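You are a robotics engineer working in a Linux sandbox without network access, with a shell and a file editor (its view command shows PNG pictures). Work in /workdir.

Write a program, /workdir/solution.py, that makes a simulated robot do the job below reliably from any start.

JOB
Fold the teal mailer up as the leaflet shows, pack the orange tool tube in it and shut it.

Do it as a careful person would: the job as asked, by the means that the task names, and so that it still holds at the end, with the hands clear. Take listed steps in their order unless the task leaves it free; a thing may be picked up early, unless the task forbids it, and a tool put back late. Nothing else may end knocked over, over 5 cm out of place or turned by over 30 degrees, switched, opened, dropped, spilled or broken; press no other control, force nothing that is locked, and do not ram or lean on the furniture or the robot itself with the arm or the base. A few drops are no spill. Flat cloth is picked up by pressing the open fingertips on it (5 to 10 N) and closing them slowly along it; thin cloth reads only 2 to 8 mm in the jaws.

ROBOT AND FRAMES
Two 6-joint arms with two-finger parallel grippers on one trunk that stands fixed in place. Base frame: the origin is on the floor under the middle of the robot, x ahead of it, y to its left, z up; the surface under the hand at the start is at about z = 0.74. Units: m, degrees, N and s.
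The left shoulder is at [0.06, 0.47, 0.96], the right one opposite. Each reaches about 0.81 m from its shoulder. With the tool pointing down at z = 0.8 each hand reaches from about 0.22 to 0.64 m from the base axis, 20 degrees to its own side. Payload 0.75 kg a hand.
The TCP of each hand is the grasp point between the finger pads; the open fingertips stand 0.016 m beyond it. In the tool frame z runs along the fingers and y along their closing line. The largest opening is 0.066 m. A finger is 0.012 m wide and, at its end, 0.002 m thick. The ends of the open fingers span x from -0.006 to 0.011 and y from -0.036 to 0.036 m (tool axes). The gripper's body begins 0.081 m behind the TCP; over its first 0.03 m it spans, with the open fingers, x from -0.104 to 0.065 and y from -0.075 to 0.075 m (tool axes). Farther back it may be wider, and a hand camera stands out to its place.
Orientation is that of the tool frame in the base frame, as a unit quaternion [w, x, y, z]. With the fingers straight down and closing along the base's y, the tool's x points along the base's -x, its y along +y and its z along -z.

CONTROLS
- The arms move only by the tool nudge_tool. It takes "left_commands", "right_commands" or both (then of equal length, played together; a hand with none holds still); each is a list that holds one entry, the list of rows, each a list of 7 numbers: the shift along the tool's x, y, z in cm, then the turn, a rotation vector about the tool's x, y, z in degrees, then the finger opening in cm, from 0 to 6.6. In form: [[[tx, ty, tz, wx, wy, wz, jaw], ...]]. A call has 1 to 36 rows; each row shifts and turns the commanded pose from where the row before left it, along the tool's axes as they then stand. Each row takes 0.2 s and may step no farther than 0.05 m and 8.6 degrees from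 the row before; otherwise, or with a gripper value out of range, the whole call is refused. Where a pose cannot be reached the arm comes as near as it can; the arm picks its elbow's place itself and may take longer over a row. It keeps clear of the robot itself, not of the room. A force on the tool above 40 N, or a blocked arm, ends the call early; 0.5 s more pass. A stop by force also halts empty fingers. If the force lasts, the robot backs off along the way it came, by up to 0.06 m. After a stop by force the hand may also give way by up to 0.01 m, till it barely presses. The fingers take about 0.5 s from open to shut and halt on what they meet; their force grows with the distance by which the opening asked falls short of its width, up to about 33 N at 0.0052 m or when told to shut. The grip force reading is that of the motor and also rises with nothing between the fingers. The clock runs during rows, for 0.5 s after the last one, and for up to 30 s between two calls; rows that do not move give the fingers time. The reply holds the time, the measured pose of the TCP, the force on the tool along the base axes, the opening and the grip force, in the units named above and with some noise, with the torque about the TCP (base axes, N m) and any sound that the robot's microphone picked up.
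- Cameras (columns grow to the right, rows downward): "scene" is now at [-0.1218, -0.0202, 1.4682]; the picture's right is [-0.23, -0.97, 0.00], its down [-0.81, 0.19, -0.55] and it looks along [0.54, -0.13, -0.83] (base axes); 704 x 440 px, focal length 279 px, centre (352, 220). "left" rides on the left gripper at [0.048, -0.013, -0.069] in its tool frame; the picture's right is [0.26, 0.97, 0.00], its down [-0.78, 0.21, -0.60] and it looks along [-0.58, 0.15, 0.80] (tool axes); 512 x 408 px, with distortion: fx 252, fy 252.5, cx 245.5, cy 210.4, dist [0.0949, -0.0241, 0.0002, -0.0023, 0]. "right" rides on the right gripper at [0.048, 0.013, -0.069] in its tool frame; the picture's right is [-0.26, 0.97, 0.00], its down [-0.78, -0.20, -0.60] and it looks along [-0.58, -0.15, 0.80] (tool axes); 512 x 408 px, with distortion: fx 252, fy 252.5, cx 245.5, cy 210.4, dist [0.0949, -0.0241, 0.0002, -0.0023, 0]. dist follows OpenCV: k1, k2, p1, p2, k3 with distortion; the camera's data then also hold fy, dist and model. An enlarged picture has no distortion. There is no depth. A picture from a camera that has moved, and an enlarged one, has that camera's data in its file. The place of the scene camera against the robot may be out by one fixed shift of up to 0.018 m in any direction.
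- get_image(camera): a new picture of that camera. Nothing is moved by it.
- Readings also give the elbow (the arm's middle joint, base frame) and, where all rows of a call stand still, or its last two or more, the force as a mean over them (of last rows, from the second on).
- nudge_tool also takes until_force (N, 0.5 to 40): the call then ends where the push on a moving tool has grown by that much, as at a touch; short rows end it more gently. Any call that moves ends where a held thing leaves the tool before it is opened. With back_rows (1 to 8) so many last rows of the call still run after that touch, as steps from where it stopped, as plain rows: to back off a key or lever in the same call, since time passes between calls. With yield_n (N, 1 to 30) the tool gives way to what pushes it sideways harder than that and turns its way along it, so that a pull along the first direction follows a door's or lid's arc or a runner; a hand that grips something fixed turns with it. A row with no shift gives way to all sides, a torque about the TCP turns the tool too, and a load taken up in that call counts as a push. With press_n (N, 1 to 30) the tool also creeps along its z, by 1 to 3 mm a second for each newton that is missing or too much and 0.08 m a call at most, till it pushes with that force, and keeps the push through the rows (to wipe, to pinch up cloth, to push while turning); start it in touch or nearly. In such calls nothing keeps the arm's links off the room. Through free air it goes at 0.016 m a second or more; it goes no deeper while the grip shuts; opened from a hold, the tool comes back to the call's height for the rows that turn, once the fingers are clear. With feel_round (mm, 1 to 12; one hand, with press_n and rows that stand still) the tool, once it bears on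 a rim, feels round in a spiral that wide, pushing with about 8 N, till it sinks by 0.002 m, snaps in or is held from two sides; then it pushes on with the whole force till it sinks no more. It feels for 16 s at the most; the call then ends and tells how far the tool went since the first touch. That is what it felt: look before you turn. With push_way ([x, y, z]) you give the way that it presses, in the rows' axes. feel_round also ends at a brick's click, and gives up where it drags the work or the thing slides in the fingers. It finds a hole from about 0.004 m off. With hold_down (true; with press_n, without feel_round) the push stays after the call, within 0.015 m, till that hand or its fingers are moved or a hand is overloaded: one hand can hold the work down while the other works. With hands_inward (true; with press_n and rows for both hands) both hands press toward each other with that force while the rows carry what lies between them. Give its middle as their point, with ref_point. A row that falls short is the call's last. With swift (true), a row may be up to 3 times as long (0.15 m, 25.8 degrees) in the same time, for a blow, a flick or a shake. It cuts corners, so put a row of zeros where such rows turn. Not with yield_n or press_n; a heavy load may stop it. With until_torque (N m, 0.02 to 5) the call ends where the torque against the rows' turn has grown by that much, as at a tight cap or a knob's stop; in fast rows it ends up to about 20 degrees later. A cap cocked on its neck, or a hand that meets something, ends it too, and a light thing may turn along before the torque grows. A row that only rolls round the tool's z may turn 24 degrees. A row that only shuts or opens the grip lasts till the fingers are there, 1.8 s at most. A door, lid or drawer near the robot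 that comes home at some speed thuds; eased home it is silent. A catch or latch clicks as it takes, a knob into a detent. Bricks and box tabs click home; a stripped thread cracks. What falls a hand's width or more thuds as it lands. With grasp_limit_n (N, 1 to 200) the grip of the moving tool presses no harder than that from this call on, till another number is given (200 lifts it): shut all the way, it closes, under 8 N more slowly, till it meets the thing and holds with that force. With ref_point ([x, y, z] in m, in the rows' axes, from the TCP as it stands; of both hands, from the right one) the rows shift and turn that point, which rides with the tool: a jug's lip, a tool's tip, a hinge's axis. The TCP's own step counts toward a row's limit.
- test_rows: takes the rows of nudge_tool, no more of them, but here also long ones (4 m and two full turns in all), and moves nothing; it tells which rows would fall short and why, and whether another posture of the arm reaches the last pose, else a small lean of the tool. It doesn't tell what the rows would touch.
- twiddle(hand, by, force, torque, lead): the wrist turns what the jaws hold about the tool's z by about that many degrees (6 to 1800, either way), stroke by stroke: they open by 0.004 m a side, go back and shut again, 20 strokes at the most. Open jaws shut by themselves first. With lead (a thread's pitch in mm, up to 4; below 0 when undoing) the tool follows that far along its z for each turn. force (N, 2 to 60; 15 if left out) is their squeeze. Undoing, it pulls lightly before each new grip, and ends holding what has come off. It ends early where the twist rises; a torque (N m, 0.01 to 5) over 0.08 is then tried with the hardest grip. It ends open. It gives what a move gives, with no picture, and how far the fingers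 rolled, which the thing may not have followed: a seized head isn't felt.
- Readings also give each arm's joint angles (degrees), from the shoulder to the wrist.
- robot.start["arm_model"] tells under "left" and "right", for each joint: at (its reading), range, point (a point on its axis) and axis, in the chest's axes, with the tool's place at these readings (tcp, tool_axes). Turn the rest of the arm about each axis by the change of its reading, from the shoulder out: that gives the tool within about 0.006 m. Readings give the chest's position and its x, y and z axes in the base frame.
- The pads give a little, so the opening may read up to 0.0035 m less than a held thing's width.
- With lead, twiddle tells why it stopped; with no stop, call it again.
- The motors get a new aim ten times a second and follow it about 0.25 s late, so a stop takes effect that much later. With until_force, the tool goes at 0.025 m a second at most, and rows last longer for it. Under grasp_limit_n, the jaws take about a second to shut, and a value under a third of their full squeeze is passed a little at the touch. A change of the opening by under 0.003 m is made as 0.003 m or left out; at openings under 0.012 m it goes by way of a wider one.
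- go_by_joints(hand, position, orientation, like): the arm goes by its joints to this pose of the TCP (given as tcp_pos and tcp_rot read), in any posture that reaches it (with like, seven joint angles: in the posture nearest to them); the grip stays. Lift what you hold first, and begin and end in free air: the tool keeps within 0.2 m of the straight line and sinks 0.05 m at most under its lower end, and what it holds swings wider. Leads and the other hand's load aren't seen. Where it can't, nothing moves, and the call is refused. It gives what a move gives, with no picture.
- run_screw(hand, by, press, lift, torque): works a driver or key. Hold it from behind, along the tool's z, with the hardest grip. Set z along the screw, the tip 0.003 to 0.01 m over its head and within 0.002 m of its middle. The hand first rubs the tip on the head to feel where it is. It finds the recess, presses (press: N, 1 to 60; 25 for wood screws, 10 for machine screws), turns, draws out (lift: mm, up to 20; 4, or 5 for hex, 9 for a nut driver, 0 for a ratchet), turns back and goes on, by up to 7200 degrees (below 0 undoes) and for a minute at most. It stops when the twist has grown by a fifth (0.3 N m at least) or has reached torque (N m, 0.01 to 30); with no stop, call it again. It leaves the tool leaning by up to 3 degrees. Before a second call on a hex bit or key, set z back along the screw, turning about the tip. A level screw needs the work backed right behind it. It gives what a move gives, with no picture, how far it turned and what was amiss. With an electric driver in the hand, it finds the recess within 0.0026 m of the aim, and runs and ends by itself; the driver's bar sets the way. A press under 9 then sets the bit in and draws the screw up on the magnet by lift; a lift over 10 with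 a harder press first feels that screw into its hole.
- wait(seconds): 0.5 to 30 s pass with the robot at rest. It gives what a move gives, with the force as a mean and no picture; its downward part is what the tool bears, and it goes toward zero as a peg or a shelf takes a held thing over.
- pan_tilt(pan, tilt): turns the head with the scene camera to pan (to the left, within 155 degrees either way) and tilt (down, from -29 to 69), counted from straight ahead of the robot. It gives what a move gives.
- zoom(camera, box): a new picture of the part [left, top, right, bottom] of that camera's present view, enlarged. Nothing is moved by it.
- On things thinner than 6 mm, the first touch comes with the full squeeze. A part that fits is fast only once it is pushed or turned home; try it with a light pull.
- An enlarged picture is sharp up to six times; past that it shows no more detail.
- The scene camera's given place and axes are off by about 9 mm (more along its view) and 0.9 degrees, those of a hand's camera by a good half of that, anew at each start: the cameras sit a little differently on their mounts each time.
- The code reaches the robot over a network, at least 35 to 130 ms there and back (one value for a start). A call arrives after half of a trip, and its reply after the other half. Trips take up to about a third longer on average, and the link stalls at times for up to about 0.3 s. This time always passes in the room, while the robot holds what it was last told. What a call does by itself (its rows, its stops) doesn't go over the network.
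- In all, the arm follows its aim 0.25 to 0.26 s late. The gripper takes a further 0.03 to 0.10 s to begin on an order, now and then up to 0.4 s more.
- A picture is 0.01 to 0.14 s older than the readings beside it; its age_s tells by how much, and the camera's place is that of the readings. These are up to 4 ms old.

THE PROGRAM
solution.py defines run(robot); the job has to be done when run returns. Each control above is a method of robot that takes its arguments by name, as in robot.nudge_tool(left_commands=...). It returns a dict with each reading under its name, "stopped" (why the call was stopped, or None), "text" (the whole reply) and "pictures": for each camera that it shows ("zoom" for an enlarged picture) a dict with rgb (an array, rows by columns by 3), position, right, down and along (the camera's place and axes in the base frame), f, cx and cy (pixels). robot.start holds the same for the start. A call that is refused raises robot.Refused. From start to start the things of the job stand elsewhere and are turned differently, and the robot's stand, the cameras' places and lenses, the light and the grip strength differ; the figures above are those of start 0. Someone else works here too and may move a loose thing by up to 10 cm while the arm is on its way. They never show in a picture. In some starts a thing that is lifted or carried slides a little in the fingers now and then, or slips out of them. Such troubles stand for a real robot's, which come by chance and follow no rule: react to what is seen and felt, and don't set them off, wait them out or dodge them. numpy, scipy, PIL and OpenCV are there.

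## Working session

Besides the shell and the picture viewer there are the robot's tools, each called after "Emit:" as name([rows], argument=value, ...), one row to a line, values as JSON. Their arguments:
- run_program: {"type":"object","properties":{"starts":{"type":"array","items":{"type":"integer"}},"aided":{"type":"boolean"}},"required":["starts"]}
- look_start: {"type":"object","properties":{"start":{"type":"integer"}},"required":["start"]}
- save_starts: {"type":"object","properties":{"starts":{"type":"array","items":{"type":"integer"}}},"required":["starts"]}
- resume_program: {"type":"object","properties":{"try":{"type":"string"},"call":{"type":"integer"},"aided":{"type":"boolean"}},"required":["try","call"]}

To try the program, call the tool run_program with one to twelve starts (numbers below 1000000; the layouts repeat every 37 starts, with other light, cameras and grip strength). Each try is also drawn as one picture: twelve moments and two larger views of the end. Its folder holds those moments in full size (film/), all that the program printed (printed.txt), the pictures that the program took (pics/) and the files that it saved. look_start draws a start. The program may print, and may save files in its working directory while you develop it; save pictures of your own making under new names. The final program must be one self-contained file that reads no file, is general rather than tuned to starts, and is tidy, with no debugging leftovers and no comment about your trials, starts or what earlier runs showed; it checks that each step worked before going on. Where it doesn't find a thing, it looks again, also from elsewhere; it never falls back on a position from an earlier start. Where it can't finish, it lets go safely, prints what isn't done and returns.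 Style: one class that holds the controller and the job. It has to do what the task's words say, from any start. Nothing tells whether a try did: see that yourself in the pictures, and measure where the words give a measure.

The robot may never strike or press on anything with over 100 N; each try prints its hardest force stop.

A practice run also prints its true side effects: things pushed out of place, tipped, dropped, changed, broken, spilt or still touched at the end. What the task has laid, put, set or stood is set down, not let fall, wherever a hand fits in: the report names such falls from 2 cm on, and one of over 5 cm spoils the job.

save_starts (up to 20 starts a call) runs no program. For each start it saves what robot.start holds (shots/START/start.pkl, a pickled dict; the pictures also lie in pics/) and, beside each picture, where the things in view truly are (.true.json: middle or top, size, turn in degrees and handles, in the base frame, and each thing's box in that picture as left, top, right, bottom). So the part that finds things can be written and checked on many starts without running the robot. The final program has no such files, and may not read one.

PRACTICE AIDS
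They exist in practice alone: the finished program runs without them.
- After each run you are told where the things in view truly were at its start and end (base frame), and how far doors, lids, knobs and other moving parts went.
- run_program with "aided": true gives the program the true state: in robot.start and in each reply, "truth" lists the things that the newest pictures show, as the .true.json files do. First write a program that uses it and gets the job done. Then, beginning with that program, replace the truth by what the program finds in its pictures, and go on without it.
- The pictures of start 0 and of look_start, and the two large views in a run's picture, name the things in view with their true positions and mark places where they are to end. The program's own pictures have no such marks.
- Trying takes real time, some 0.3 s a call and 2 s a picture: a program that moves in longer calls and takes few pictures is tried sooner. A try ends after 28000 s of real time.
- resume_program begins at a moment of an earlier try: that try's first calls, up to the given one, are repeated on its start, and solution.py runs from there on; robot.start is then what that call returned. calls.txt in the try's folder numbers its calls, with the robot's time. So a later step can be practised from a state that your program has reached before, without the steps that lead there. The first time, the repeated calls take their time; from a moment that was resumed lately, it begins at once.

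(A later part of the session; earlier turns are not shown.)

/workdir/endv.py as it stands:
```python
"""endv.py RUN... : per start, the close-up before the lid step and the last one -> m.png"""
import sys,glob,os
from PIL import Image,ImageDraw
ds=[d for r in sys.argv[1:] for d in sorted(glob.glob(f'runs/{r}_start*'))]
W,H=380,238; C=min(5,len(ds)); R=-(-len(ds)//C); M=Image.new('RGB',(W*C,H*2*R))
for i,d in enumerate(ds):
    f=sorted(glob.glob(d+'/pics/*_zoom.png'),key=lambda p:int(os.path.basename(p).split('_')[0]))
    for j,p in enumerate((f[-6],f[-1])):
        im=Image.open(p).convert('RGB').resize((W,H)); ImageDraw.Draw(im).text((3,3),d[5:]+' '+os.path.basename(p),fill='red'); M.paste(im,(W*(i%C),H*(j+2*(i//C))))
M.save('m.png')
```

Emit:
run_program(starts=[62,63,64,65,67,68,69,70,71,72], aided=false)

```text
start 62: the program ran to its end; ended at 1007 s after 555 calls; force stops 0; side effects: none; picture: runs/100_start62/film.png
truly, at the start (base frame, m): teal mailer middle [0.247, 0.005, 0.742], turned -99.0 degrees; orange tool tube middle [0.468, 0.101, 0.756], turned 109.0 degrees; teal mailer inside top [0.251, 0.005, 0.743], turned -99.0 degrees; teal mailer right back ear middle [0.31, -0.121, 0.742], turned to -0.0 degrees (shut 90.0, open 0.0); teal mailer right lid wing middle [0.395, -0.12, 0.742], turned to -0.0 degrees (shut 90.0, open 0.0); teal mailer back wall middle [0.329, -0.007, 0.742], turned to 0.0 degrees (shut 90.0, open 0.0); teal mailer right outer wall middle [0.228, -0.113, 0.742], turned to -0.0 degrees (shut 90.0, open 0.0); teal mailer lid middle [0.409, -0.02, 0.742], turned to -0.0 degrees (shut 90.0, open 0.0); teal mailer right wall top middle [0.224, -0.143, 0.742], turned to -0.0 degrees (shut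 90.0, open 0.0); teal mailer right inner wall middle [0.219, -0.172, 0.742], turned to -0.0 degrees (shut 90.0, open 0.0); teal mailer left inner wall middle [0.274, 0.182, 0.742], turned to -0.0 degrees (shut 90.0, open 0.0); teal mailer tuck flap middle [0.486, -0.032, 0.741], turned to 0.0 degrees (shut 90.0, open 0.0); teal mailer left wall top middle [0.27, 0.153, 0.742], turned to -0.0 degrees (shut 90.0, open 0.0); teal mailer left back ear middle [0.345, 0.106, 0.742], turned to -0.0 degrees (shut 90.0, open 0.0); teal mailer left outer wall middle [0.265, 0.124, 0.742], turned to -0.0 degrees (shut 90.0, open 0.0); teal mailer left lid wing middle [0.426, 0.08, 0.742], turned to -0.0 degrees (shut 90.0, open 0.0)
truly, at the end (base frame, m): teal mailer middle [0.396, 0.007, 0.741], turned -86.0 degrees; teal mailer inside top [0.4, 0.008, 0.743], turned -86.0 degrees; teal mailer left wall top middle [0.39, 0.097, 0.794], turned to 92.7 degrees (shut 90.0, open 0.0); leaflet middle [0.689, -0.144, 0.873], turned -94.0 degrees; teal mailer right wall top middle [0.403, -0.083, 0.794], turned to 93.2 degrees (shut 90.0, open 0.0); teal mailer left back ear middle [0.421, 0.1, 0.766], turned to 89.5 degrees (shut 90.0, open 0.0); teal mailer left outer wall middle [0.39, 0.101, 0.768], turned to 89.5 degrees (shut 90.0, open 0.0); teal mailer left inner wall middle [0.39, 0.094, 0.768], turned to 86.5 degrees (shut 90.0, open 0.0); teal mailer left lid wing middle [0.391, 0.087, 0.773], turned to 98.2 degrees (shut 90.0, open 0.0); teal mailer left front ear middle [0.358, 0.095, 0.767], turned to 89.5 degrees (shut 90.0, open 0.0); teal mailer right outer wall middle [0.403, -0.086, 0.768], turned to 89.5 degrees (shut 90.0, open 0.0); teal mailer right lid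 wing middle [0.402, -0.072, 0.773], turned to 96.3 degrees (shut 90.0, open 0.0); teal mailer right inner wall middle [0.402, -0.079, 0.768], turned to 86.0 degrees (shut 90.0, open 0.0); pin block middle [0.378, 0.535, 0.752], turned -90.0 degrees; teal mailer right front ear middle [0.37, -0.085, 0.767], turned to 89.5 degrees (shut 90.0, open 0.0); teal mailer lid middle [0.397, 0.007, 0.792], turned to 91.0 degrees (shut 90.0, open 0.0)
truly, parts that move: teal mailer right back ear turns from 90 (shut) to 0 (open) degrees: -0 at the start, -27.8 to 172 on the way, 89.5 at the end; teal mailer right lid wing turns from 90 (shut) to 0 (open) degrees: -0 at the start, -2.3 to 172 on the way, 96.3 at the end; teal mailer back wall turns from 90 (shut) to 0 (open) degrees: 0 at the start, 0 to 147.5 on the way, 91.3 at the end; teal mailer right outer wall turns from 90 (shut) to 0 (open) degrees: -0 at the start, -0.1 to 90.5 on the way, 89.5 at the end; teal mailer lid turns from 90 (shut) to 0 (open) degrees: -0 at the start, -5 to 91 on the way, 91 at the end; teal mailer right wall top turns from 90 (shut) to 0 (open) degrees: -0 at the start, -0.3 to 99.4 on the way, 93.2 at the end; teal mailer right inner wall turns from 90 (shut) to 0 (open) degrees: -0 at the start, -0 to 118.6 on the way, 86 at the end; teal mailer left inner wall turns from 90 (shut) to 0 (open) degrees: -0 at the start, -0.4 to 119.1 on the way, 86.5 at the end
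The mailer is folded, packed and shut.

start 63: the program ran to its end; ended at 1056 s after 566 calls; force stops 0; side effects: none; picture: runs/100_start63/film.png
truly, at the start (base frame, m): teal mailer middle [0.341, -0.22, 0.741], turned -72.0 degrees; orange tool tube middle [0.503, 0.016, 0.753], turned 171.0 degrees; teal mailer inside top [0.344, -0.219, 0.743], turned -72.0 degrees; teal mailer right wall top middle [0.388, -0.363, 0.741], turned to 0.0 degrees (shut 90.0, open 0.0); teal mailer right outer wall middle [0.378, -0.334, 0.741], turned to -0.0 degrees (shut 90.0, open 0.0); teal mailer right inner wall middle [0.397, -0.39, 0.741], turned to 0.0 degrees (shut 90.0, open 0.0); teal mailer right front ear middle [0.299, -0.355, 0.741], turned to -0.0 degrees (shut 90.0, open 0.0); teal mailer left inner wall middle [0.284, -0.05, 0.741], turned to 0.0 degrees (shut 90.0, open 0.0); teal mailer left back ear middle [0.382, -0.086, 0.741], turned to 0.0 degrees (shut 90.0, open 0.0); teal mailer right back ear middle [0.454, -0.303, 0.741], turned to 0.0 degrees (shut 90.0, open 0.0); teal mailer left wall top middle [0.293, -0.078, 0.741], turned to 0.0 degrees (shut 90.0, open 0.0); teal mailer left outer wall middle [0.303, -0.107, 0.741], turned to -0.0 degrees (shut 90.0, open 0.0); teal mailer left lid wing middle [0.466, -0.072, 0.741], turned to 0.0 degrees (shut 90.0, open 0.0); red hose plug middle [0.334, -0.519, 0.747], turned 0.0 degrees; teal mailer front wall middle [0.262, -0.247, 0.741], turned to 0.0 degrees (shut 90.0, open 0.0); blue hose plug middle [0.379, -0.544, 0.747], turned 0.0 degrees
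truly, at the end (base frame, m): teal mailer middle [0.398, 0.005, 0.741], turned -87.0 degrees; orange tool tube middle [0.391, 0.007, 0.756], turned -86.0 degrees; teal mailer inside top [0.401, 0.005, 0.743], turned -87.0 degrees; pin block middle [0.428, 0.485, 0.752], turned -90.0 degrees; teal mailer left wall top middle [0.392, 0.095, 0.794], turned to 92.6 degrees (shut 90.0, open 0.0); teal mailer left back ear middle [0.424, 0.097, 0.766], turned to 89.5 degrees (shut 90.0, open 0.0); teal mailer left outer wall middle [0.392, 0.098, 0.768], turned to 89.5 degrees (shut 90.0, open 0.0); leaflet middle [0.733, -0.198, 0.873], turned -94.0 degrees; teal mailer right wall top middle [0.403, -0.085, 0.794], turned to 92.5 degrees (shut 90.0, open 0.0); teal mailer left inner wall middle [0.393, 0.091, 0.768], turned to 86.6 degrees (shut 90.0, open 0.0); teal mailer left lid wing middle [0.393, 0.084, 0.773], turned to 98.2 degrees (shut 90.0, open 0.0); teal mailer left front ear middle [0.36, 0.093, 0.767], turned to 89.5 degrees (shut 90.0, open 0.0); teal mailer right outer wall middle [0.403, -0.088, 0.768], turned to 89.5 degrees (shut 90.0, open 0.0); teal mailer right lid wing middle [0.402, -0.074, 0.773], turned to 98.4 degrees (shut 90.0, open 0.0); teal mailer right inner wall middle [0.402, -0.081, 0.768], turned to 86.7 degrees (shut 90.0, open 0.0); teal mailer right front ear middle [0.371, -0.087, 0.767], turned to 89.5 degrees (shut 90.0, open 0.0)
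truly, parts that move: teal mailer right wall top turns from 90 (shut) to 0 (open) degrees: 0 at the start, -0.3 to 99.3 on the way, 92.5 at the end; teal mailer right outer wall turns from 90 (shut) to 0 (open) degrees: -0 at the start, -0.1 to 90.5 on the way, 89.5 at the end; teal mailer right inner wall turns from 90 (shut) to 0 (open) degrees: 0 at the start, -0.9 to 110.1 on the way, 86.7 at the end; teal mailer right front ear turns from 90 (shut) to 0 (open) degrees: -0 at the start, -46.8 to 172 on the way, 89.5 at the end; teal mailer left inner wall turns from 90 (shut) to 0 (open) degrees: 0 at the start, -0.2 to 114.1 on the way, 86.6 at the end; teal mailer left back ear turns from 90 (shut) to 0 (open) degrees: 0 at the start, -31.5 to 172 on the way, 89.5 at the end; teal mailer right back ear turns from 90 (shut) to 0 (open) degrees: 0 at the start, -31.3 to 172 on the way, 89.5 at the end; teal mailer left wall top turns from 90 (shut) to 0 (open) degrees: 0 at the start, -0.3 to 98.4 on the way, 92.6 at the end
While trying to put the tube aside: the tube is not in the jaws
While trying to put the tube aside: the tube is not in the jaws
The mailer is folded, packed and shut.

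start 64: the program ran to its end; ended at 1041 s after 594 calls; force stops 1, the hardest at 40 N; side effects: none; picture: runs/100_start64/film.png
truly, at the start (base frame, m): teal mailer middle [0.243, -0.099, 0.741], turned -101.0 degrees; orange tool tube middle [0.458, 0.061, 0.753], turned -7.0 degrees; teal mailer inside top [0.247, -0.1, 0.743], turned -101.0 degrees; teal mailer right lid wing middle [0.387, -0.23, 0.741], turned to 0.0 degrees (shut 90.0, open 0.0); teal mailer left back ear middle [0.345, -0.002, 0.741], turned to 0.0 degrees (shut 90.0, open 0.0); teal mailer left inner wall middle [0.277, 0.076, 0.741], turned to 0.0 degrees (shut 90.0, open 0.0); teal mailer left wall top middle [0.272, 0.048, 0.741], turned to 0.0 degrees (shut 90.0, open 0.0); teal mailer left outer wall middle [0.266, 0.018, 0.741], turned to -0.0 degrees (shut 90.0, open 0.0); teal mailer left lid wing middle [0.425, -0.032, 0.741], turned to 0.0 degrees (shut 90.0, open 0.0); teal mailer tuck flap middle [0.481, -0.145, 0.741], turned to -0.0 degrees (shut 90.0, open 0.0); yellow hose plug middle [0.374, -0.489, 0.747], turned 0.0 degrees; leaflet middle [0.703, -0.195, 0.873], turned -88.0 degrees; teal mailer right back ear middle [0.302, -0.228, 0.741], turned to 0.0 degrees (shut 90.0, open 0.0); teal mailer lid middle [0.405, -0.131, 0.741], turned to -0.0 degrees (shut 90.0, open 0.0); blue hose plug middle [0.329, -0.494, 0.747], turned 0.0 degrees; teal mailer back wall middle [0.325, -0.115, 0.741], turned to -0.0 degrees (shut 90.0, open 0.0)
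truly, at the end (base frame, m): teal mailer middle [0.394, 0.0, 0.741], turned -90.0 degrees; teal mailer inside top [0.398, 0.0, 0.743], turned -90.0 degrees; leaflet middle [0.703, -0.195, 0.873], turned -88.0 degrees; teal mailer left wall top middle [0.394, 0.09, 0.794], turned to 93.0 degrees (shut 90.0, open 0.0); teal mailer right wall top middle [0.394, -0.09, 0.794], turned to 92.5 degrees (shut 90.0, open 0.0); teal mailer left back ear middle [0.425, 0.09, 0.766], turned to 89.5 degrees (shut 90.0, open 0.0); teal mailer left outer wall middle [0.394, 0.093, 0.768], turned to 89.5 degrees (shut 90.0, open 0.0); pin block middle [0.378, 0.535, 0.752], turned -90.0 degrees; teal mailer left inner wall middle [0.394, 0.086, 0.768], turned to 86.2 degrees (shut 90.0, open 0.0); teal mailer left lid wing middle [0.394, 0.079, 0.773], turned to 98.1 degrees (shut 90.0, open 0.0); teal mailer right outer wall middle [0.394, -0.094, 0.768], turned to 89.5 degrees (shut 90.0, open 0.0); teal mailer right lid wing middle [0.395, -0.079, 0.773], turned to 98.0 degrees (shut 90.0, open 0.0); teal mailer right inner wall middle [0.394, -0.087, 0.768], turned to 86.7 degrees (shut 90.0, open 0.0); teal mailer left front ear middle [0.362, 0.09, 0.767], turned to 89.5 degrees (shut 90.0, open 0.0); teal mailer right front ear middle [0.362, -0.09, 0.767], turned to 89.5 degrees (shut 90.0, open 0.0); teal mailer lid middle [0.395, 0.0, 0.792], turned to 91.4 degrees (shut 90.0, open 0.0)
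truly, parts that move: teal mailer right lid wing turns from 90 (shut) to 0 (open) degrees: 0 at the start, -2.8 to 172 on the way, 98 at the end; teal mailer left back ear turns from 90 (shut) to 0 (open) degrees: 0 at the start, -28.2 to 172 on the way, 89.5 at the end; teal mailer left inner wall turns from 90 (shut) to 0 (open) degrees: 0 at the start, -0.1 to 112.3 on the way, 86.2 at the end; teal mailer left wall top turns from 90 (shut) to 0 (open) degrees: 0 at the start, -0.7 to 98.5 on the way, 93 at the end; teal mailer left outer wall turns from 90 (shut) to 0 (open) degrees: -0 at the start, -0 to 90.6 on the way, 89.5 at the end; teal mailer left lid wing turns from 90 (shut) to 0 (open) degrees: 0 at the start, -2.3 to 172 on the way, 98.1 at the end; teal mailer tuck flap turns from 90 (shut) to 0 (open) degrees: -0 at the start, -0 to 119.2 on the way, 88.1 at the end; teal mailer right back ear turns from 90 (shut) to 0 (open) degrees: 0 at the start, -28 to 172 on the way, 89.5 at the end
While trying to raise the back wall: stopped in row 5 (right hand): the force on the tool passed its limit at 40 N (the readings are from after the stop); the commanded pose is now the measured one
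The mailer is folded, packed and shut.

start 65: the program ran to its end; ended at 1030 s after 568 calls; force stops 0; side effects: none; picture: runs/100_start65/film.png
truly, at the start (base frame, m): teal mailer middle [0.279, -0.028, 0.741], turned -123.0 degrees; orange tool tube middle [0.495, 0.083, 0.753], turned 13.0 degrees; teal mailer inside top [0.283, -0.03, 0.743], turned -123.0 degrees; teal mailer left wall top middle [0.361, 0.097, 0.741], turned to 0.0 degrees (shut 90.0, open 0.0); teal mailer left inner wall middle [0.377, 0.122, 0.741], turned to 0.0 degrees (shut 90.0, open 0.0); teal mailer left outer wall middle [0.345, 0.072, 0.741], turned to -0.0 degrees (shut 90.0, open 0.0); teal mailer left front ear middle [0.273, 0.112, 0.741], turned to -0.0 degrees (shut 90.0, open 0.0); teal mailer left back ear middle [0.41, 0.023, 0.741], turned to 0.0 degrees (shut 90.0, open 0.0); teal mailer front wall middle [0.21, 0.017, 0.741], turned to 0.0 degrees (shut 90.0, open 0.0); teal mailer right outer wall middle [0.214, -0.129, 0.741], turned to -0.0 degrees (shut 90.0, open 0.0); teal mailer right back ear middle [0.286, -0.169, 0.741], turned to 0.0 degrees (shut 90.0, open 0.0); teal mailer back wall middle [0.349, -0.074, 0.741], turned to -0.0 degrees (shut 90.0, open 0.0); teal mailer right wall top middle [0.198, -0.154, 0.741], turned to 0.0 degrees (shut 90.0, open 0.0); teal mailer left lid wing middle [0.473, -0.033, 0.741], turned to 0.0 degrees (shut 90.0, open 0.0); teal mailer right inner wall middle [0.182, -0.179, 0.741], turned to 0.0 degrees (shut 90.0, open 0.0); teal mailer right lid wing middle [0.363, -0.203, 0.741], turned to 0.0 degrees (shut 90.0, open 0.0)
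truly, at the end (base frame, m): teal mailer middle [0.393, -0.008, 0.741], turned -90.0 degrees; orange tool tube middle [0.387, -0.009, 0.756], turned 91.0 degrees; teal mailer inside top [0.397, -0.008, 0.743], turned -90.0 degrees; teal mailer right wall top middle [0.393, -0.098, 0.794], turned to 93.4 degrees (shut 90.0, open 0.0); teal mailer left wall top middle [0.392, 0.082, 0.794], turned to 91.4 degrees (shut 90.0, open 0.0); teal mailer left back ear middle [0.424, 0.082, 0.766], turned to 89.5 degrees (shut 90.0, open 0.0); teal mailer right back ear middle [0.425, -0.098, 0.766], turned to 89.5 degrees (shut 90.0, open 0.0); teal mailer left outer wall middle [0.392, 0.086, 0.768], turned to 89.5 degrees (shut 90.0, open 0.0); leaflet middle [0.719, -0.141, 0.873], turned -93.0 degrees; pin block middle [0.378, 0.535, 0.752], turned -90.0 degrees; teal mailer right outer wall middle [0.393, -0.101, 0.768], turned to 89.5 degrees (shut 90.0, open 0.0); teal mailer left inner wall middle [0.392, 0.079, 0.768], turned to 87.8 degrees (shut 90.0, open 0.0); teal mailer right lid wing middle [0.393, -0.087, 0.773], turned to 98.2 degrees (shut 90.0, open 0.0); teal mailer left lid wing middle [0.393, 0.071, 0.773], turned to 98.3 degrees (shut 90.0, open 0.0); teal mailer right inner wall middle [0.393, -0.094, 0.768], turned to 85.8 degrees (shut 90.0, open 0.0); teal mailer left front ear middle [0.36, 0.082, 0.767], turned to 89.5 degrees (shut 90.0, open 0.0)
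truly, parts that move: teal mailer left wall top turns from 90 (shut) to 0 (open) degrees: 0 at the start, -0.5 to 98.6 on the way, 91.4 at the end; teal mailer left inner wall turns from 90 (shut) to 0 (open) degrees: 0 at the start, 0 to 108.7 on the way, 87.8 at the end; teal mailer left outer wall turns from 90 (shut) to 0 (open) degrees: -0 at the start, -0 to 90.6 on the way, 89.5 at the end; teal mailer left front ear turns from 90 (shut) to 0 (open) degrees: -0 at the start, -56.1 to 172 on the way, 89.5 at the end; teal mailer left back ear turns from 90 (shut) to 0 (open) degrees: 0 at the start, -32.8 to 172 on the way, 89.5 at the end; teal mailer front wall turns from 90 (shut) to 0 (open) degrees: 0 at the start, 0 to 155.8 on the way, 89.3 at the end; teal mailer right outer wall turns from 90 (shut) to 0 (open) degrees: -0 at the start, -0 to 90.5 on the way, 89.5 at the end; teal mailer right back ear turns from 90 (shut) to 0 (open) degrees: 0 at the start, -32.8 to 172 on the way, 89.5 at the end
The mailer is folded, packed and shut.

start 67: the program ran to its end; ended at 994 s after 535 calls; force stops 0; side effects: none; picture: runs/100_start67/film.png
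truly, at the start (base frame, m): teal mailer middle [0.306, -0.122, 0.741], turned -87.0 degrees; orange tool tube middle [0.429, 0.097, 0.753], turned -19.0 degrees; teal mailer inside top [0.31, -0.122, 0.743], turned -87.0 degrees; teal mailer right back ear middle [0.394, -0.233, 0.741], turned to 0.0 degrees (shut 90.0, open 0.0); teal mailer right lid wing middle [0.477, -0.215, 0.741], turned to 0.0 degrees (shut 90.0, open 0.0); teal mailer right inner wall middle [0.315, -0.301, 0.741], turned to 0.0 degrees (shut 90.0, open 0.0); teal mailer right wall top middle [0.314, -0.272, 0.741], turned to 0.0 degrees (shut 90.0, open 0.0); teal mailer right outer wall middle [0.312, -0.242, 0.741], turned to -0.0 degrees (shut 90.0, open 0.0); teal mailer left inner wall middle [0.297, 0.057, 0.741], turned to 0.0 degrees (shut 90.0, open 0.0); teal mailer left wall top middle [0.298, 0.027, 0.741], turned to 0.0 degrees (shut 90.0, open 0.0); yellow hose plug middle [0.374, -0.489, 0.747], turned 0.0 degrees; teal mailer left back ear middle [0.382, -0.004, 0.741], turned to 0.0 degrees (shut 90.0, open 0.0); teal mailer left outer wall middle [0.3, -0.002, 0.741], turned to -0.0 degrees (shut 90.0, open 0.0); teal mailer back wall middle [0.389, -0.118, 0.741], turned to -0.0 degrees (shut 90.0, open 0.0); teal mailer lid middle [0.47, -0.114, 0.741], turned to -0.0 degrees (shut 90.0, open 0.0); blue hose plug middle [0.329, -0.494, 0.747], turned 0.0 degrees
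truly, at the end (base frame, m): teal mailer middle [0.391, 0.001, 0.741], turned -87.0 degrees; teal mailer inside top [0.395, 0.001, 0.743], turned -87.0 degrees; leaflet middle [0.686, -0.178, 0.873], turned -82.0 degrees; teal mailer right wall top middle [0.396, -0.089, 0.794], turned to 93.4 degrees (shut 90.0, open 0.0); teal mailer left wall top middle [0.387, 0.091, 0.794], turned to 92.8 degrees (shut 90.0, open 0.0); pin block middle [0.378, 0.535, 0.752], turned -90.0 degrees; teal mailer right back ear middle [0.427, -0.088, 0.766], turned to 89.5 degrees (shut 90.0, open 0.0); teal mailer left back ear middle [0.418, 0.092, 0.766], turned to 89.5 degrees (shut 90.0, open 0.0); teal mailer right outer wall middle [0.396, -0.093, 0.768], turned to 89.5 degrees (shut 90.0, open 0.0); teal mailer left outer wall middle [0.386, 0.094, 0.768], turned to 89.5 degrees (shut 90.0, open 0.0); teal mailer right lid wing middle [0.396, -0.079, 0.773], turned to 98.0 degrees (shut 90.0, open 0.0); teal mailer right inner wall middle [0.396, -0.086, 0.768], turned to 85.8 degrees (shut 90.0, open 0.0); teal mailer left inner wall middle [0.387, 0.087, 0.768], turned to 86.4 degrees (shut 90.0, open 0.0); teal mailer left lid wing middle [0.387, 0.08, 0.773], turned to 98.4 degrees (shut 90.0, open 0.0); teal mailer right front ear middle [0.364, -0.091, 0.767], turned to 89.5 degrees (shut 90.0, open 0.0); teal mailer left front ear middle [0.355, 0.089, 0.767], turned to 89.5 degrees (shut 90.0, open 0.0)
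truly, parts that move: teal mailer right back ear turns from 90 (shut) to 0 (open) degrees: 0 at the start, -28.7 to 172 on the way, 89.5 at the end; teal mailer right lid wing turns from 90 (shut) to 0 (open) degrees: 0 at the start, -1.7 to 172 on the way, 98 at the end; teal mailer right inner wall turns from 90 (shut) to 0 (open) degrees: 0 at the start, -0.1 to 107.4 on the way, 85.8 at the end; teal mailer right wall top turns from 90 (shut) to 0 (open) degrees: 0 at the start, -0.3 to 99.4 on the way, 93.4 at the end; teal mailer right outer wall turns from 90 (shut) to 0 (open) degrees: -0 at the start, -0.1 to 90.5 on the way, 89.5 at the end; teal mailer left inner wall turns from 90 (shut) to 0 (open) degrees: 0 at the start, -0.7 to 111.7 on the way, 86.4 at the end; teal mailer left wall top turns from 90 (shut) to 0 (open) degrees: 0 at the start, -0.1 to 98.7 on the way, 92.8 at the end; teal mailer left back ear turns from 90 (shut) to 0 (open) degrees: 0 at the start, -29.1 to 172 on the way, 89.5 at the end
The mailer is folded, packed and shut.

start 68: the program ran to its end; ended at 983 s after 539 calls; force stops 0; side effects: none; picture: runs/100_start68/film.png
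truly, at the start (base frame, m): teal mailer middle [0.288, -0.108, 0.741], turned -92.0 degrees; orange tool tube middle [0.48, 0.068, 0.753], turned -17.0 degrees; teal mailer inside top [0.292, -0.108, 0.743], turned -92.0 degrees; teal mailer left wall top middle [0.294, 0.042, 0.741], turned to 0.0 degrees (shut 90.0, open 0.0); teal mailer left inner wall middle [0.295, 0.071, 0.741], turned to 0.0 degrees (shut 90.0, open 0.0); teal mailer left outer wall middle [0.292, 0.012, 0.741], turned to -0.0 degrees (shut 90.0, open 0.0); teal mailer right back ear middle [0.366, -0.225, 0.741], turned to 0.0 degrees (shut 90.0, open 0.0); teal mailer right inner wall middle [0.282, -0.287, 0.741], turned to 0.0 degrees (shut 90.0, open 0.0); teal mailer right wall top middle [0.283, -0.258, 0.741], turned to 0.0 degrees (shut 90.0, open 0.0); teal mailer left front ear middle [0.211, 0.01, 0.741], turned to -0.0 degrees (shut 90.0, open 0.0); teal mailer right outer wall middle [0.284, -0.228, 0.741], turned to -0.0 degrees (shut 90.0, open 0.0); teal mailer left back ear middle [0.374, 0.004, 0.741], turned to 0.0 degrees (shut 90.0, open 0.0); teal mailer right lid wing middle [0.45, -0.215, 0.741], turned to 0.0 degrees (shut 90.0, open 0.0); teal mailer front wall middle [0.205, -0.105, 0.741], turned to 0.0 degrees (shut 90.0, open 0.0); red hose plug middle [0.284, -0.469, 0.747], turned 0.0 degrees; teal mailer back wall middle [0.371, -0.111, 0.741], turned to -0.0 degrees (shut 90.0, open 0.0)
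truly, at the end (base frame, m): teal mailer middle [0.4, -0.003, 0.741], turned -88.0 degrees; teal mailer inside top [0.404, -0.003, 0.743], turned -88.0 degrees; teal mailer left wall top middle [0.397, 0.087, 0.794], turned to 92.6 degrees (shut 90.0, open 0.0); teal mailer right wall top middle [0.404, -0.093, 0.794], turned to 93.5 degrees (shut 90.0, open 0.0); teal mailer left back ear middle [0.428, 0.088, 0.766], turned to 89.5 degrees (shut 90.0, open 0.0); teal mailer left outer wall middle [0.396, 0.09, 0.768], turned to 89.5 degrees (shut 90.0, open 0.0); teal mailer left inner wall middle [0.397, 0.083, 0.768], turned to 86.6 degrees (shut 90.0, open 0.0); teal mailer left lid wing middle [0.397, 0.076, 0.773], turned to 98.1 degrees (shut 90.0, open 0.0); leaflet middle [0.694, -0.106, 0.873], turned -99.0 degrees; pin block middle [0.378, 0.535, 0.752], turned -90.0 degrees; teal mailer right outer wall middle [0.404, -0.097, 0.768], turned to 89.5 degrees (shut 90.0, open 0.0); teal mailer left front ear middle [0.365, 0.086, 0.767], turned to 89.5 degrees (shut 90.0, open 0.0); teal mailer right lid wing middle [0.403, -0.082, 0.773], turned to 98.4 degrees (shut 90.0, open 0.0); teal mailer right inner wall middle [0.404, -0.089, 0.768], turned to 85.7 degrees (shut 90.0, open 0.0); teal mailer right front ear middle [0.372, -0.094, 0.767], turned to 89.5 degrees (shut 90.0, open 0.0); teal mailer lid middle [0.401, -0.003, 0.792], turned to 91.2 degrees (shut 90.0, open 0.0)
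truly, parts that move: teal mailer left wall top turns from 90 (shut) to 0 (open) degrees: 0 at the start, -0.3 to 98.6 on the way, 92.6 at the end; teal mailer left inner wall turns from 90 (shut) to 0 (open) degrees: 0 at the start, -0.3 to 110.8 on the way, 86.6 at the end; teal mailer left outer wall turns from 90 (shut) to 0 (open) degrees: -0 at the start, -0 to 90.6 on the way, 89.5 at the end; teal mailer right back ear turns from 90 (shut) to 0 (open) degrees: 0 at the start, -30.7 to 172 on the way, 89.5 at the end; teal mailer right inner wall turns from 90 (shut) to 0 (open) degrees: 0 at the start, -0.1 to 109.2 on the way, 85.7 at the end; teal mailer right wall top turns from 90 (shut) to 0 (open) degrees: 0 at the start, -0.3 to 99 on the way, 93.5 at the end; teal mailer left front ear turns from 90 (shut) to 0 (open) degrees: -0 at the start, -44.4 to 172 on the way, 89.5 at the end; teal mailer right outer wall turns from 90 (shut) to 0 (open) degrees: -0 at the start, -0.1 to 90.5 on the way, 89.5 at the end
The mailer is folded, packed and shut.

start 69: the program ran to its end; ended at 961 s after 548 calls; force stops 0; side effects: none; picture: runs/100_start69/film.png
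truly, at the start (base frame, m): teal mailer middle [0.3, -0.06, 0.742], turned -94.0 degrees; orange tool tube middle [0.483, 0.021, 0.756], turned -170.0 degrees; teal mailer inside top [0.304, -0.06, 0.743], turned -94.0 degrees; teal mailer left inner wall middle [0.314, 0.119, 0.742], turned to -0.0 degrees (shut 90.0, open 0.0); teal mailer left wall top middle [0.312, 0.09, 0.742], turned to -0.0 degrees (shut 90.0, open 0.0); teal mailer left outer wall middle [0.31, 0.06, 0.742], turned to 0.0 degrees (shut 90.0, open 0.0); teal mailer left back ear middle [0.391, 0.048, 0.742], turned to 0.0 degrees (shut 90.0, open 0.0); teal mailer right lid wing middle [0.458, -0.173, 0.741], turned to 0.0 degrees (shut 90.0, open 0.0); teal mailer right back ear middle [0.373, -0.18, 0.742], turned to -0.0 degrees (shut 90.0, open 0.0); teal mailer left front ear middle [0.228, 0.061, 0.742], turned to 0.0 degrees (shut 90.0, open 0.0); leaflet middle [0.682, -0.212, 0.873], turned -87.0 degrees; teal mailer left lid wing middle [0.473, 0.029, 0.741], turned to -0.0 degrees (shut 90.0, open 0.0); teal mailer right inner wall middle [0.287, -0.238, 0.742], turned to -0.0 degrees (shut 90.0, open 0.0); teal mailer right wall top middle [0.289, -0.209, 0.742], turned to -0.0 degrees (shut 90.0, open 0.0); teal mailer back wall middle [0.383, -0.066, 0.741], turned to -0.0 degrees (shut 90.0, open 0.0); teal mailer right outer wall middle [0.291, -0.179, 0.742], turned to -0.0 degrees (shut 90.0, open 0.0)
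truly, at the end (base frame, m): teal mailer middle [0.395, 0.0, 0.741], turned -89.0 degrees; orange tool tube middle [0.389, 0.0, 0.756], turned -88.0 degrees; teal mailer inside top [0.399, 0.0, 0.743], turned -89.0 degrees; leaflet middle [0.682, -0.212, 0.873], turned -87.0 degrees; teal mailer left wall top middle [0.394, 0.09, 0.794], turned to 92.8 degrees (shut 90.0, open 0.0); pin block middle [0.378, 0.485, 0.752], turned -90.0 degrees; teal mailer left back ear middle [0.425, 0.09, 0.766], turned to 89.5 degrees (shut 90.0, open 0.0); teal mailer left outer wall middle [0.394, 0.093, 0.768], turned to 89.5 degrees (shut 90.0, open 0.0); teal mailer right wall top middle [0.396, -0.09, 0.794], turned to 92.6 degrees (shut 90.0, open 0.0); teal mailer left inner wall middle [0.394, 0.086, 0.768], turned to 86.5 degrees (shut 90.0, open 0.0); teal mailer left lid wing middle [0.394, 0.079, 0.773], turned to 98.1 degrees (shut 90.0, open 0.0); teal mailer left front ear middle [0.362, 0.089, 0.767], turned to 89.5 degrees (shut 90.0, open 0.0); teal mailer right back ear middle [0.427, -0.09, 0.766], turned to 89.5 degrees (shut 90.0, open 0.0); teal mailer right outer wall middle [0.396, -0.094, 0.768], turned to 89.5 degrees (shut 90.0, open 0.0); teal mailer right lid wing middle [0.396, -0.08, 0.773], turned to 98.1 degrees (shut 90.0, open 0.0); teal mailer right inner wall middle [0.396, -0.087, 0.768], turned to 86.7 degrees (shut 90.0, open 0.0)
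truly, parts that move: teal mailer left inner wall turns from 90 (shut) to 0 (open) degrees: -0 at the start, -0.7 to 109.4 on the way, 86.5 at the end; teal mailer left wall top turns from 90 (shut) to 0 (open) degrees: -0 at the start, -0.4 to 98.3 on the way, 92.8 at the end; teal mailer left outer wall turns from 90 (shut) to 0 (open) degrees: 0 at the start, -0.1 to 90.6 on the way, 89.5 at the end; teal mailer left back ear turns from 90 (shut) to 0 (open) degrees: 0 at the start, -31.8 to 172 on the way, 89.5 at the end; teal mailer right lid wing turns from 90 (shut) to 0 (open) degrees: 0 at the start, -2.1 to 172 on the way, 98.1 at the end; teal mailer right back ear turns from 90 (shut) to 0 (open) degrees: -0 at the start, -31.8 to 172 on the way, 89.5 at the end; teal mailer left front ear turns from 90 (shut) to 0 (open) degrees: 0 at the start, -42.5 to 172 on the way, 89.5 at the end; teal mailer left lid wing turns from 90 (shut) to 0 (open) degrees: -0 at the start, -4 to 172 on the way, 98.1 at the end
The mailer is folded, packed and shut.

start 70: the program ran to its end; ended at 1077 s after 587 calls; force stops 0; side effects: none; picture: runs/100_start70/film.png
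truly, at the start (base frame, m): teal mailer middle [0.371, 0.027, 0.742], turned -92.0 degrees; orange tool tube middle [0.539, 0.129, 0.756], turned 140.0 degrees; teal mailer inside top [0.375, 0.027, 0.743], turned -92.0 degrees; teal mailer right outer wall middle [0.367, -0.093, 0.742], turned to -0.0 degrees (shut 90.0, open 0.0); teal mailer right wall top middle [0.366, -0.123, 0.742], turned to -0.0 degrees (shut 90.0, open 0.0); teal mailer right front ear middle [0.286, -0.085, 0.742], turned to -0.0 degrees (shut 90.0, open 0.0); teal mailer right inner wall middle [0.365, -0.152, 0.742], turned to -0.0 degrees (shut 90.0, open 0.0); teal mailer right back ear middle [0.449, -0.09, 0.741], turned to 0.0 degrees (shut 90.0, open 0.0); teal mailer front wall middle [0.288, 0.03, 0.742], turned to -0.0 degrees (shut 90.0, open 0.0); teal mailer left front ear middle [0.293, 0.144, 0.741], turned to -0.0 degrees (shut 90.0, open 0.0); teal mailer back wall middle [0.454, 0.025, 0.741], turned to -0.0 degrees (shut 90.0, open 0.0); teal mailer left outer wall middle [0.375, 0.147, 0.742], turned to 0.0 degrees (shut 90.0, open 0.0); teal mailer left wall top middle [0.375, 0.177, 0.742], turned to -0.0 degrees (shut 90.0, open 0.0); teal mailer left inner wall middle [0.376, 0.206, 0.742], turned to -0.0 degrees (shut 90.0, open 0.0); teal mailer right lid wing middle [0.533, -0.079, 0.742], turned to 0.0 degrees (shut 90.0, open 0.0); teal mailer left back ear middle [0.456, 0.139, 0.742], turned to 0.0 degrees (shut 90.0, open 0.0)
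truly, at the end (base frame, m): teal mailer middle [0.381, 0.017, 0.741], turned -86.0 degrees; teal mailer inside top [0.385, 0.017, 0.743], turned -86.0 degrees; teal mailer left wall top middle [0.375, 0.107, 0.794], turned to 93.8 degrees (shut 90.0, open 0.0); teal mailer left back ear middle [0.406, 0.109, 0.766], turned to 89.5 degrees (shut 90.0, open 0.0); teal mailer right wall top middle [0.387, -0.073, 0.794], turned to 93.4 degrees (shut 90.0, open 0.0); teal mailer left outer wall middle [0.375, 0.11, 0.768], turned to 89.5 degrees (shut 90.0, open 0.0); teal mailer left inner wall middle [0.375, 0.103, 0.768], turned to 85.4 degrees (shut 90.0, open 0.0); teal mailer left lid wing middle [0.376, 0.096, 0.773], turned to 98.4 degrees (shut 90.0, open 0.0); teal mailer right back ear middle [0.418, -0.071, 0.766], turned to 89.5 degrees (shut 90.0, open 0.0); teal mailer left front ear middle [0.343, 0.105, 0.767], turned to 89.5 degrees (shut 90.0, open 0.0); teal mailer right outer wall middle [0.387, -0.076, 0.768], turned to 89.5 degrees (shut 90.0, open 0.0); teal mailer right lid wing middle [0.386, -0.062, 0.773], turned to 98.1 degrees (shut 90.0, open 0.0); teal mailer right inner wall middle [0.386, -0.069, 0.768], turned to 85.8 degrees (shut 90.0, open 0.0); yellow hose plug middle [0.424, -0.439, 0.747], turned 0.0 degrees; leaflet middle [0.739, -0.132, 0.873], turned -94.0 degrees; teal mailer right front ear middle [0.355, -0.075, 0.767], turned to 89.5 degrees (shut 90.0, open 0.0)
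truly, parts that move: teal mailer right outer wall turns from 90 (shut) to 0 (open) degrees: -0 at the start, -0 to 90.6 on the way, 89.5 at the end; teal mailer right wall top turns from 90 (shut) to 0 (open) degrees: -0 at the start, -0.4 to 98.8 on the way, 93.4 at the end; teal mailer right front ear turns from 90 (shut) to 0 (open) degrees: -0 at the start, -52.7 to 172 on the way, 89.5 at the end; teal mailer right inner wall turns from 90 (shut) to 0 (open) degrees: -0 at the start, -0.1 to 110.8 on the way, 85.8 at the end; teal mailer right back ear turns from 90 (shut) to 0 (open) degrees: 0 at the start, -28.4 to 172 on the way, 89.5 at the end; teal mailer front wall turns from 90 (shut) to 0 (open) degrees: -0 at the start, -0 to 154.8 on the way, 89.4 at the end; teal mailer left front ear turns from 90 (shut) to 0 (open) degrees: -0 at the start, -52.7 to 172 on the way, 89.5 at the end; teal mailer back wall turns from 90 (shut) to 0 (open) degrees: -0 at the start, -0 to 148.2 on the way, 90.9 at the end
While trying to put the tube aside: the tube is not in the jaws
While trying to pack the tube: the tube may have been moved
The mailer is folded, packed and shut.

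start 71: the program ran to its end; ended at 946 s after 536 calls; force stops 0; side effects: none; picture: runs/100_start71/film.png
truly, at the start (base frame, m): teal mailer middle [0.331, -0.02, 0.742], turned -93.0 degrees; orange tool tube middle [0.533, 0.143, 0.753], turned 171.0 degrees; teal mailer inside top [0.335, -0.02, 0.743], turned -93.0 degrees; teal mailer right outer wall middle [0.326, -0.14, 0.742], turned to 0.0 degrees (shut 90.0, open 0.0); teal mailer right wall top middle [0.324, -0.17, 0.742], turned to -0.0 degrees (shut 90.0, open 0.0); teal mailer left inner wall middle [0.339, 0.159, 0.742], turned to 0.0 degrees (shut 90.0, open 0.0); teal mailer right back ear middle [0.408, -0.138, 0.742], turned to -0.0 degrees (shut 90.0, open 0.0); teal mailer right inner wall middle [0.323, -0.199, 0.742], turned to 0.0 degrees (shut 90.0, open 0.0); teal mailer left wall top middle [0.338, 0.13, 0.742], turned to -0.0 degrees (shut 90.0, open 0.0); teal mailer right front ear middle [0.244, -0.131, 0.742], turned to -0.0 degrees (shut 90.0, open 0.0); teal mailer left outer wall middle [0.337, 0.1, 0.742], turned to 0.0 degrees (shut 90.0, open 0.0); teal mailer back wall middle [0.414, -0.024, 0.742], turned to -0.0 degrees (shut 90.0, open 0.0); teal mailer left back ear middle [0.418, 0.091, 0.742], turned to -0.0 degrees (shut 90.0, open 0.0); teal mailer front wall middle [0.248, -0.016, 0.742], turned to -0.0 degrees (shut 90.0, open 0.0); teal mailer right lid wing middle [0.492, -0.129, 0.741], turned to 0.0 degrees (shut 90.0, open 0.0); teal mailer left front ear middle [0.255, 0.098, 0.742], turned to -0.0 degrees (shut 90.0, open 0.0)
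truly, at the end (base frame, m): teal mailer middle [0.398, 0.0, 0.741], turned -86.0 degrees; teal mailer inside top [0.402, 0.0, 0.743], turned -86.0 degrees; teal mailer right wall top middle [0.404, -0.09, 0.794], turned to 90.8 degrees (shut 90.0, open 0.0); teal mailer left wall top middle [0.391, 0.09, 0.794], turned to 91.9 degrees (shut 90.0, open 0.0); teal mailer right outer wall middle [0.404, -0.094, 0.768], turned to 89.5 degrees (shut 90.0, open 0.0); teal mailer left back ear middle [0.423, 0.092, 0.766], turned to 89.5 degrees (shut 90.0, open 0.0); teal mailer right lid wing middle [0.404, -0.08, 0.773], turned to 98.1 degrees (shut 90.0, open 0.0); teal mailer right inner wall middle [0.404, -0.087, 0.768], turned to 88.4 degrees (shut 90.0, open 0.0); teal mailer left outer wall middle [0.391, 0.093, 0.768], turned to 89.5 degrees (shut 90.0, open 0.0); teal mailer left inner wall middle [0.392, 0.086, 0.768], turned to 87.3 degrees (shut 90.0, open 0.0); teal mailer right front ear middle [0.372, -0.093, 0.767], turned to 89.5 degrees (shut 90.0, open 0.0); teal mailer left lid wing middle [0.392, 0.079, 0.773], turned to 98.2 degrees (shut 90.0, open 0.0); leaflet middle [0.706, -0.114, 0.873], turned -87.0 degrees; teal mailer left front ear middle [0.359, 0.087, 0.767], turned to 89.5 degrees (shut 90.0, open 0.0); yellow hose plug middle [0.374, -0.389, 0.747], turned 0.0 degrees; teal mailer lid middle [0.398, 0.0, 0.792], turned to 91.4 degrees (shut 90.0, open 0.0)
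truly, parts that move: teal mailer right outer wall turns from 90 (shut) to 0 (open) degrees: 0 at the start, -0.1 to 90.5 on the way, 89.5 at the end; teal mailer right wall top turns from 90 (shut) to 0 (open) degrees: -0 at the start, -0.3 to 99.4 on the way, 90.8 at the end; teal mailer left inner wall turns from 90 (shut) to 0 (open) degrees: 0 at the start, 0 to 114.1 on the way, 87.3 at the end; teal mailer right back ear turns from 90 (shut) to 0 (open) degrees: -0 at the start, -32.8 to 172 on the way, 89.5 at the end; teal mailer right inner wall turns from 90 (shut) to 0 (open) degrees: 0 at the start, -0.2 to 110.9 on the way, 88.4 at the end; teal mailer left wall top turns from 90 (shut) to 0 (open) degrees: -0 at the start, -0.3 to 96.7 on the way, 91.9 at the end; teal mailer right front ear turns from 90 (shut) to 0 (open) degrees: -0 at the start, -40.8 to 172 on the way, 89.5 at the end; teal mailer left outer wall turns from 90 (shut) to 0 (open) degrees: 0 at the start, -0.1 to 90.6 on the way, 89.5 at the end
The mailer is folded, packed and shut.

start 72: the program ran to its end; ended at 959 s after 545 calls; force stops 0; side effects: none; picture: runs/100_start72/film.png
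truly, at the start (base frame, m): teal mailer middle [0.304, -0.09, 0.741], turned -89.0 degrees; orange tool tube middle [0.468, 0.05, 0.755], turned -171.0 degrees; teal mailer inside top [0.308, -0.09, 0.743], turned -89.0 degrees; teal mailer left outer wall middle [0.302, 0.03, 0.741], turned to 0.0 degrees (shut 90.0, open 0.0); teal mailer left wall top middle [0.302, 0.06, 0.742], turned to -0.0 degrees (shut 90.0, open 0.0); teal mailer left inner wall middle [0.301, 0.089, 0.742], turned to -0.0 degrees (shut 90.0, open 0.0); teal mailer left front ear middle [0.22, 0.024, 0.741], turned to -0.0 degrees (shut 90.0, open 0.0); teal mailer left back ear middle [0.384, 0.026, 0.741], turned to -0.0 degrees (shut 90.0, open 0.0); teal mailer right back ear middle [0.387, -0.203, 0.741], turned to 0.0 degrees (shut 90.0, open 0.0); teal mailer right inner wall middle [0.306, -0.269, 0.742], turned to -0.0 degrees (shut 90.0, open 0.0); teal mailer right lid wing middle [0.471, -0.189, 0.741], turned to 0.0 degrees (shut 90.0, open 0.0); teal mailer right wall top middle [0.306, -0.24, 0.742], turned to -0.0 degrees (shut 90.0, open 0.0); teal mailer front wall middle [0.221, -0.091, 0.741], turned to 0.0 degrees (shut 90.0, open 0.0); teal mailer right outer wall middle [0.305, -0.21, 0.742], turned to 0.0 degrees (shut 90.0, open 0.0); yellow hose plug middle [0.424, -0.539, 0.747], turned 0.0 degrees; teal mailer back wall middle [0.387, -0.089, 0.741], turned to -0.0 degrees (shut 90.0, open 0.0)
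truly, at the end (base frame, m): teal mailer middle [0.397, 0.005, 0.741], turned -87.0 degrees; orange tool tube middle [0.39, 0.004, 0.756], turned -85.0 degrees; teal mailer inside top [0.4, 0.005, 0.743], turned -87.0 degrees; pin block middle [0.428, 0.485, 0.752], turned -90.0 degrees; teal mailer left wall top middle [0.391, 0.095, 0.794], turned to 91.4 degrees (shut 90.0, open 0.0); teal mailer right wall top middle [0.402, -0.085, 0.794], turned to 92.7 degrees (shut 90.0, open 0.0); teal mailer left back ear middle [0.423, 0.096, 0.766], turned to 89.5 degrees (shut 90.0, open 0.0); teal mailer left outer wall middle [0.391, 0.098, 0.768], turned to 89.5 degrees (shut 90.0, open 0.0); teal mailer left inner wall middle [0.392, 0.091, 0.768], turned to 87.9 degrees (shut 90.0, open 0.0); teal mailer left lid wing middle [0.392, 0.084, 0.773], turned to 97.8 degrees (shut 90.0, open 0.0); teal mailer right outer wall middle [0.402, -0.089, 0.768], turned to 89.5 degrees (shut 90.0, open 0.0); teal mailer left front ear middle [0.359, 0.093, 0.767], turned to 89.5 degrees (shut 90.0, open 0.0); teal mailer right lid wing middle [0.401, -0.075, 0.773], turned to 97.7 degrees (shut 90.0, open 0.0); teal mailer right inner wall middle [0.401, -0.082, 0.768], turned to 86.5 degrees (shut 90.0, open 0.0); teal mailer right front ear middle [0.37, -0.087, 0.767], turned to 89.5 degrees (shut 90.0, open 0.0); leaflet middle [0.738, -0.149, 0.873], turned -82.0 degrees
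truly, parts that move: teal mailer left outer wall turns from 90 (shut) to 0 (open) degrees: 0 at the start, -0.1 to 90.6 on the way, 89.5 at the end; teal mailer left wall top turns from 90 (shut) to 0 (open) degrees: -0 at the start, -0.3 to 98.4 on the way, 91.4 at the end; teal mailer left inner wall turns from 90 (shut) to 0 (open) degrees: -0 at the start, -0 to 111.8 on the way, 87.9 at the end; teal mailer left front ear turns from 90 (shut) to 0 (open) degrees: -0 at the start, -40 to 172 on the way, 89.5 at the end; teal mailer left back ear turns from 90 (shut) to 0 (open) degrees: -0 at the start, -28.3 to 172 on the way, 89.5 at the end; teal mailer right back ear turns from 90 (shut) to 0 (open) degrees: 0 at the start, -28.1 to 172 on the way, 89.5 at the end; teal mailer right inner wall turns from 90 (shut) to 0 (open) degrees: -0 at the start, -1.3 to 112 on the way, 86.5 at the end; teal mailer right lid wing turns from 90 (shut) to 0 (open) degrees: 0 at the start, -2.2 to 172 on the way, 97.7 at the end
The mailer is folded, packed and shut.
```

```bash
cd /workdir && python3 endv.py 100
grep -n "force\|stopp" runs/100_start64/calls.txt | head; sed -n 1,5p runs/100_start64/calls.txt; ls runs/100_start64
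```

```text
1 2.1 s go_by_joints
2 3.5 s go_by_joints
3 4.7 s pan_tilt
4 4.7 s get_image
5 4.8 s get_image
calls.txt
film
film.png
pics
printed.txt
solution.py
```

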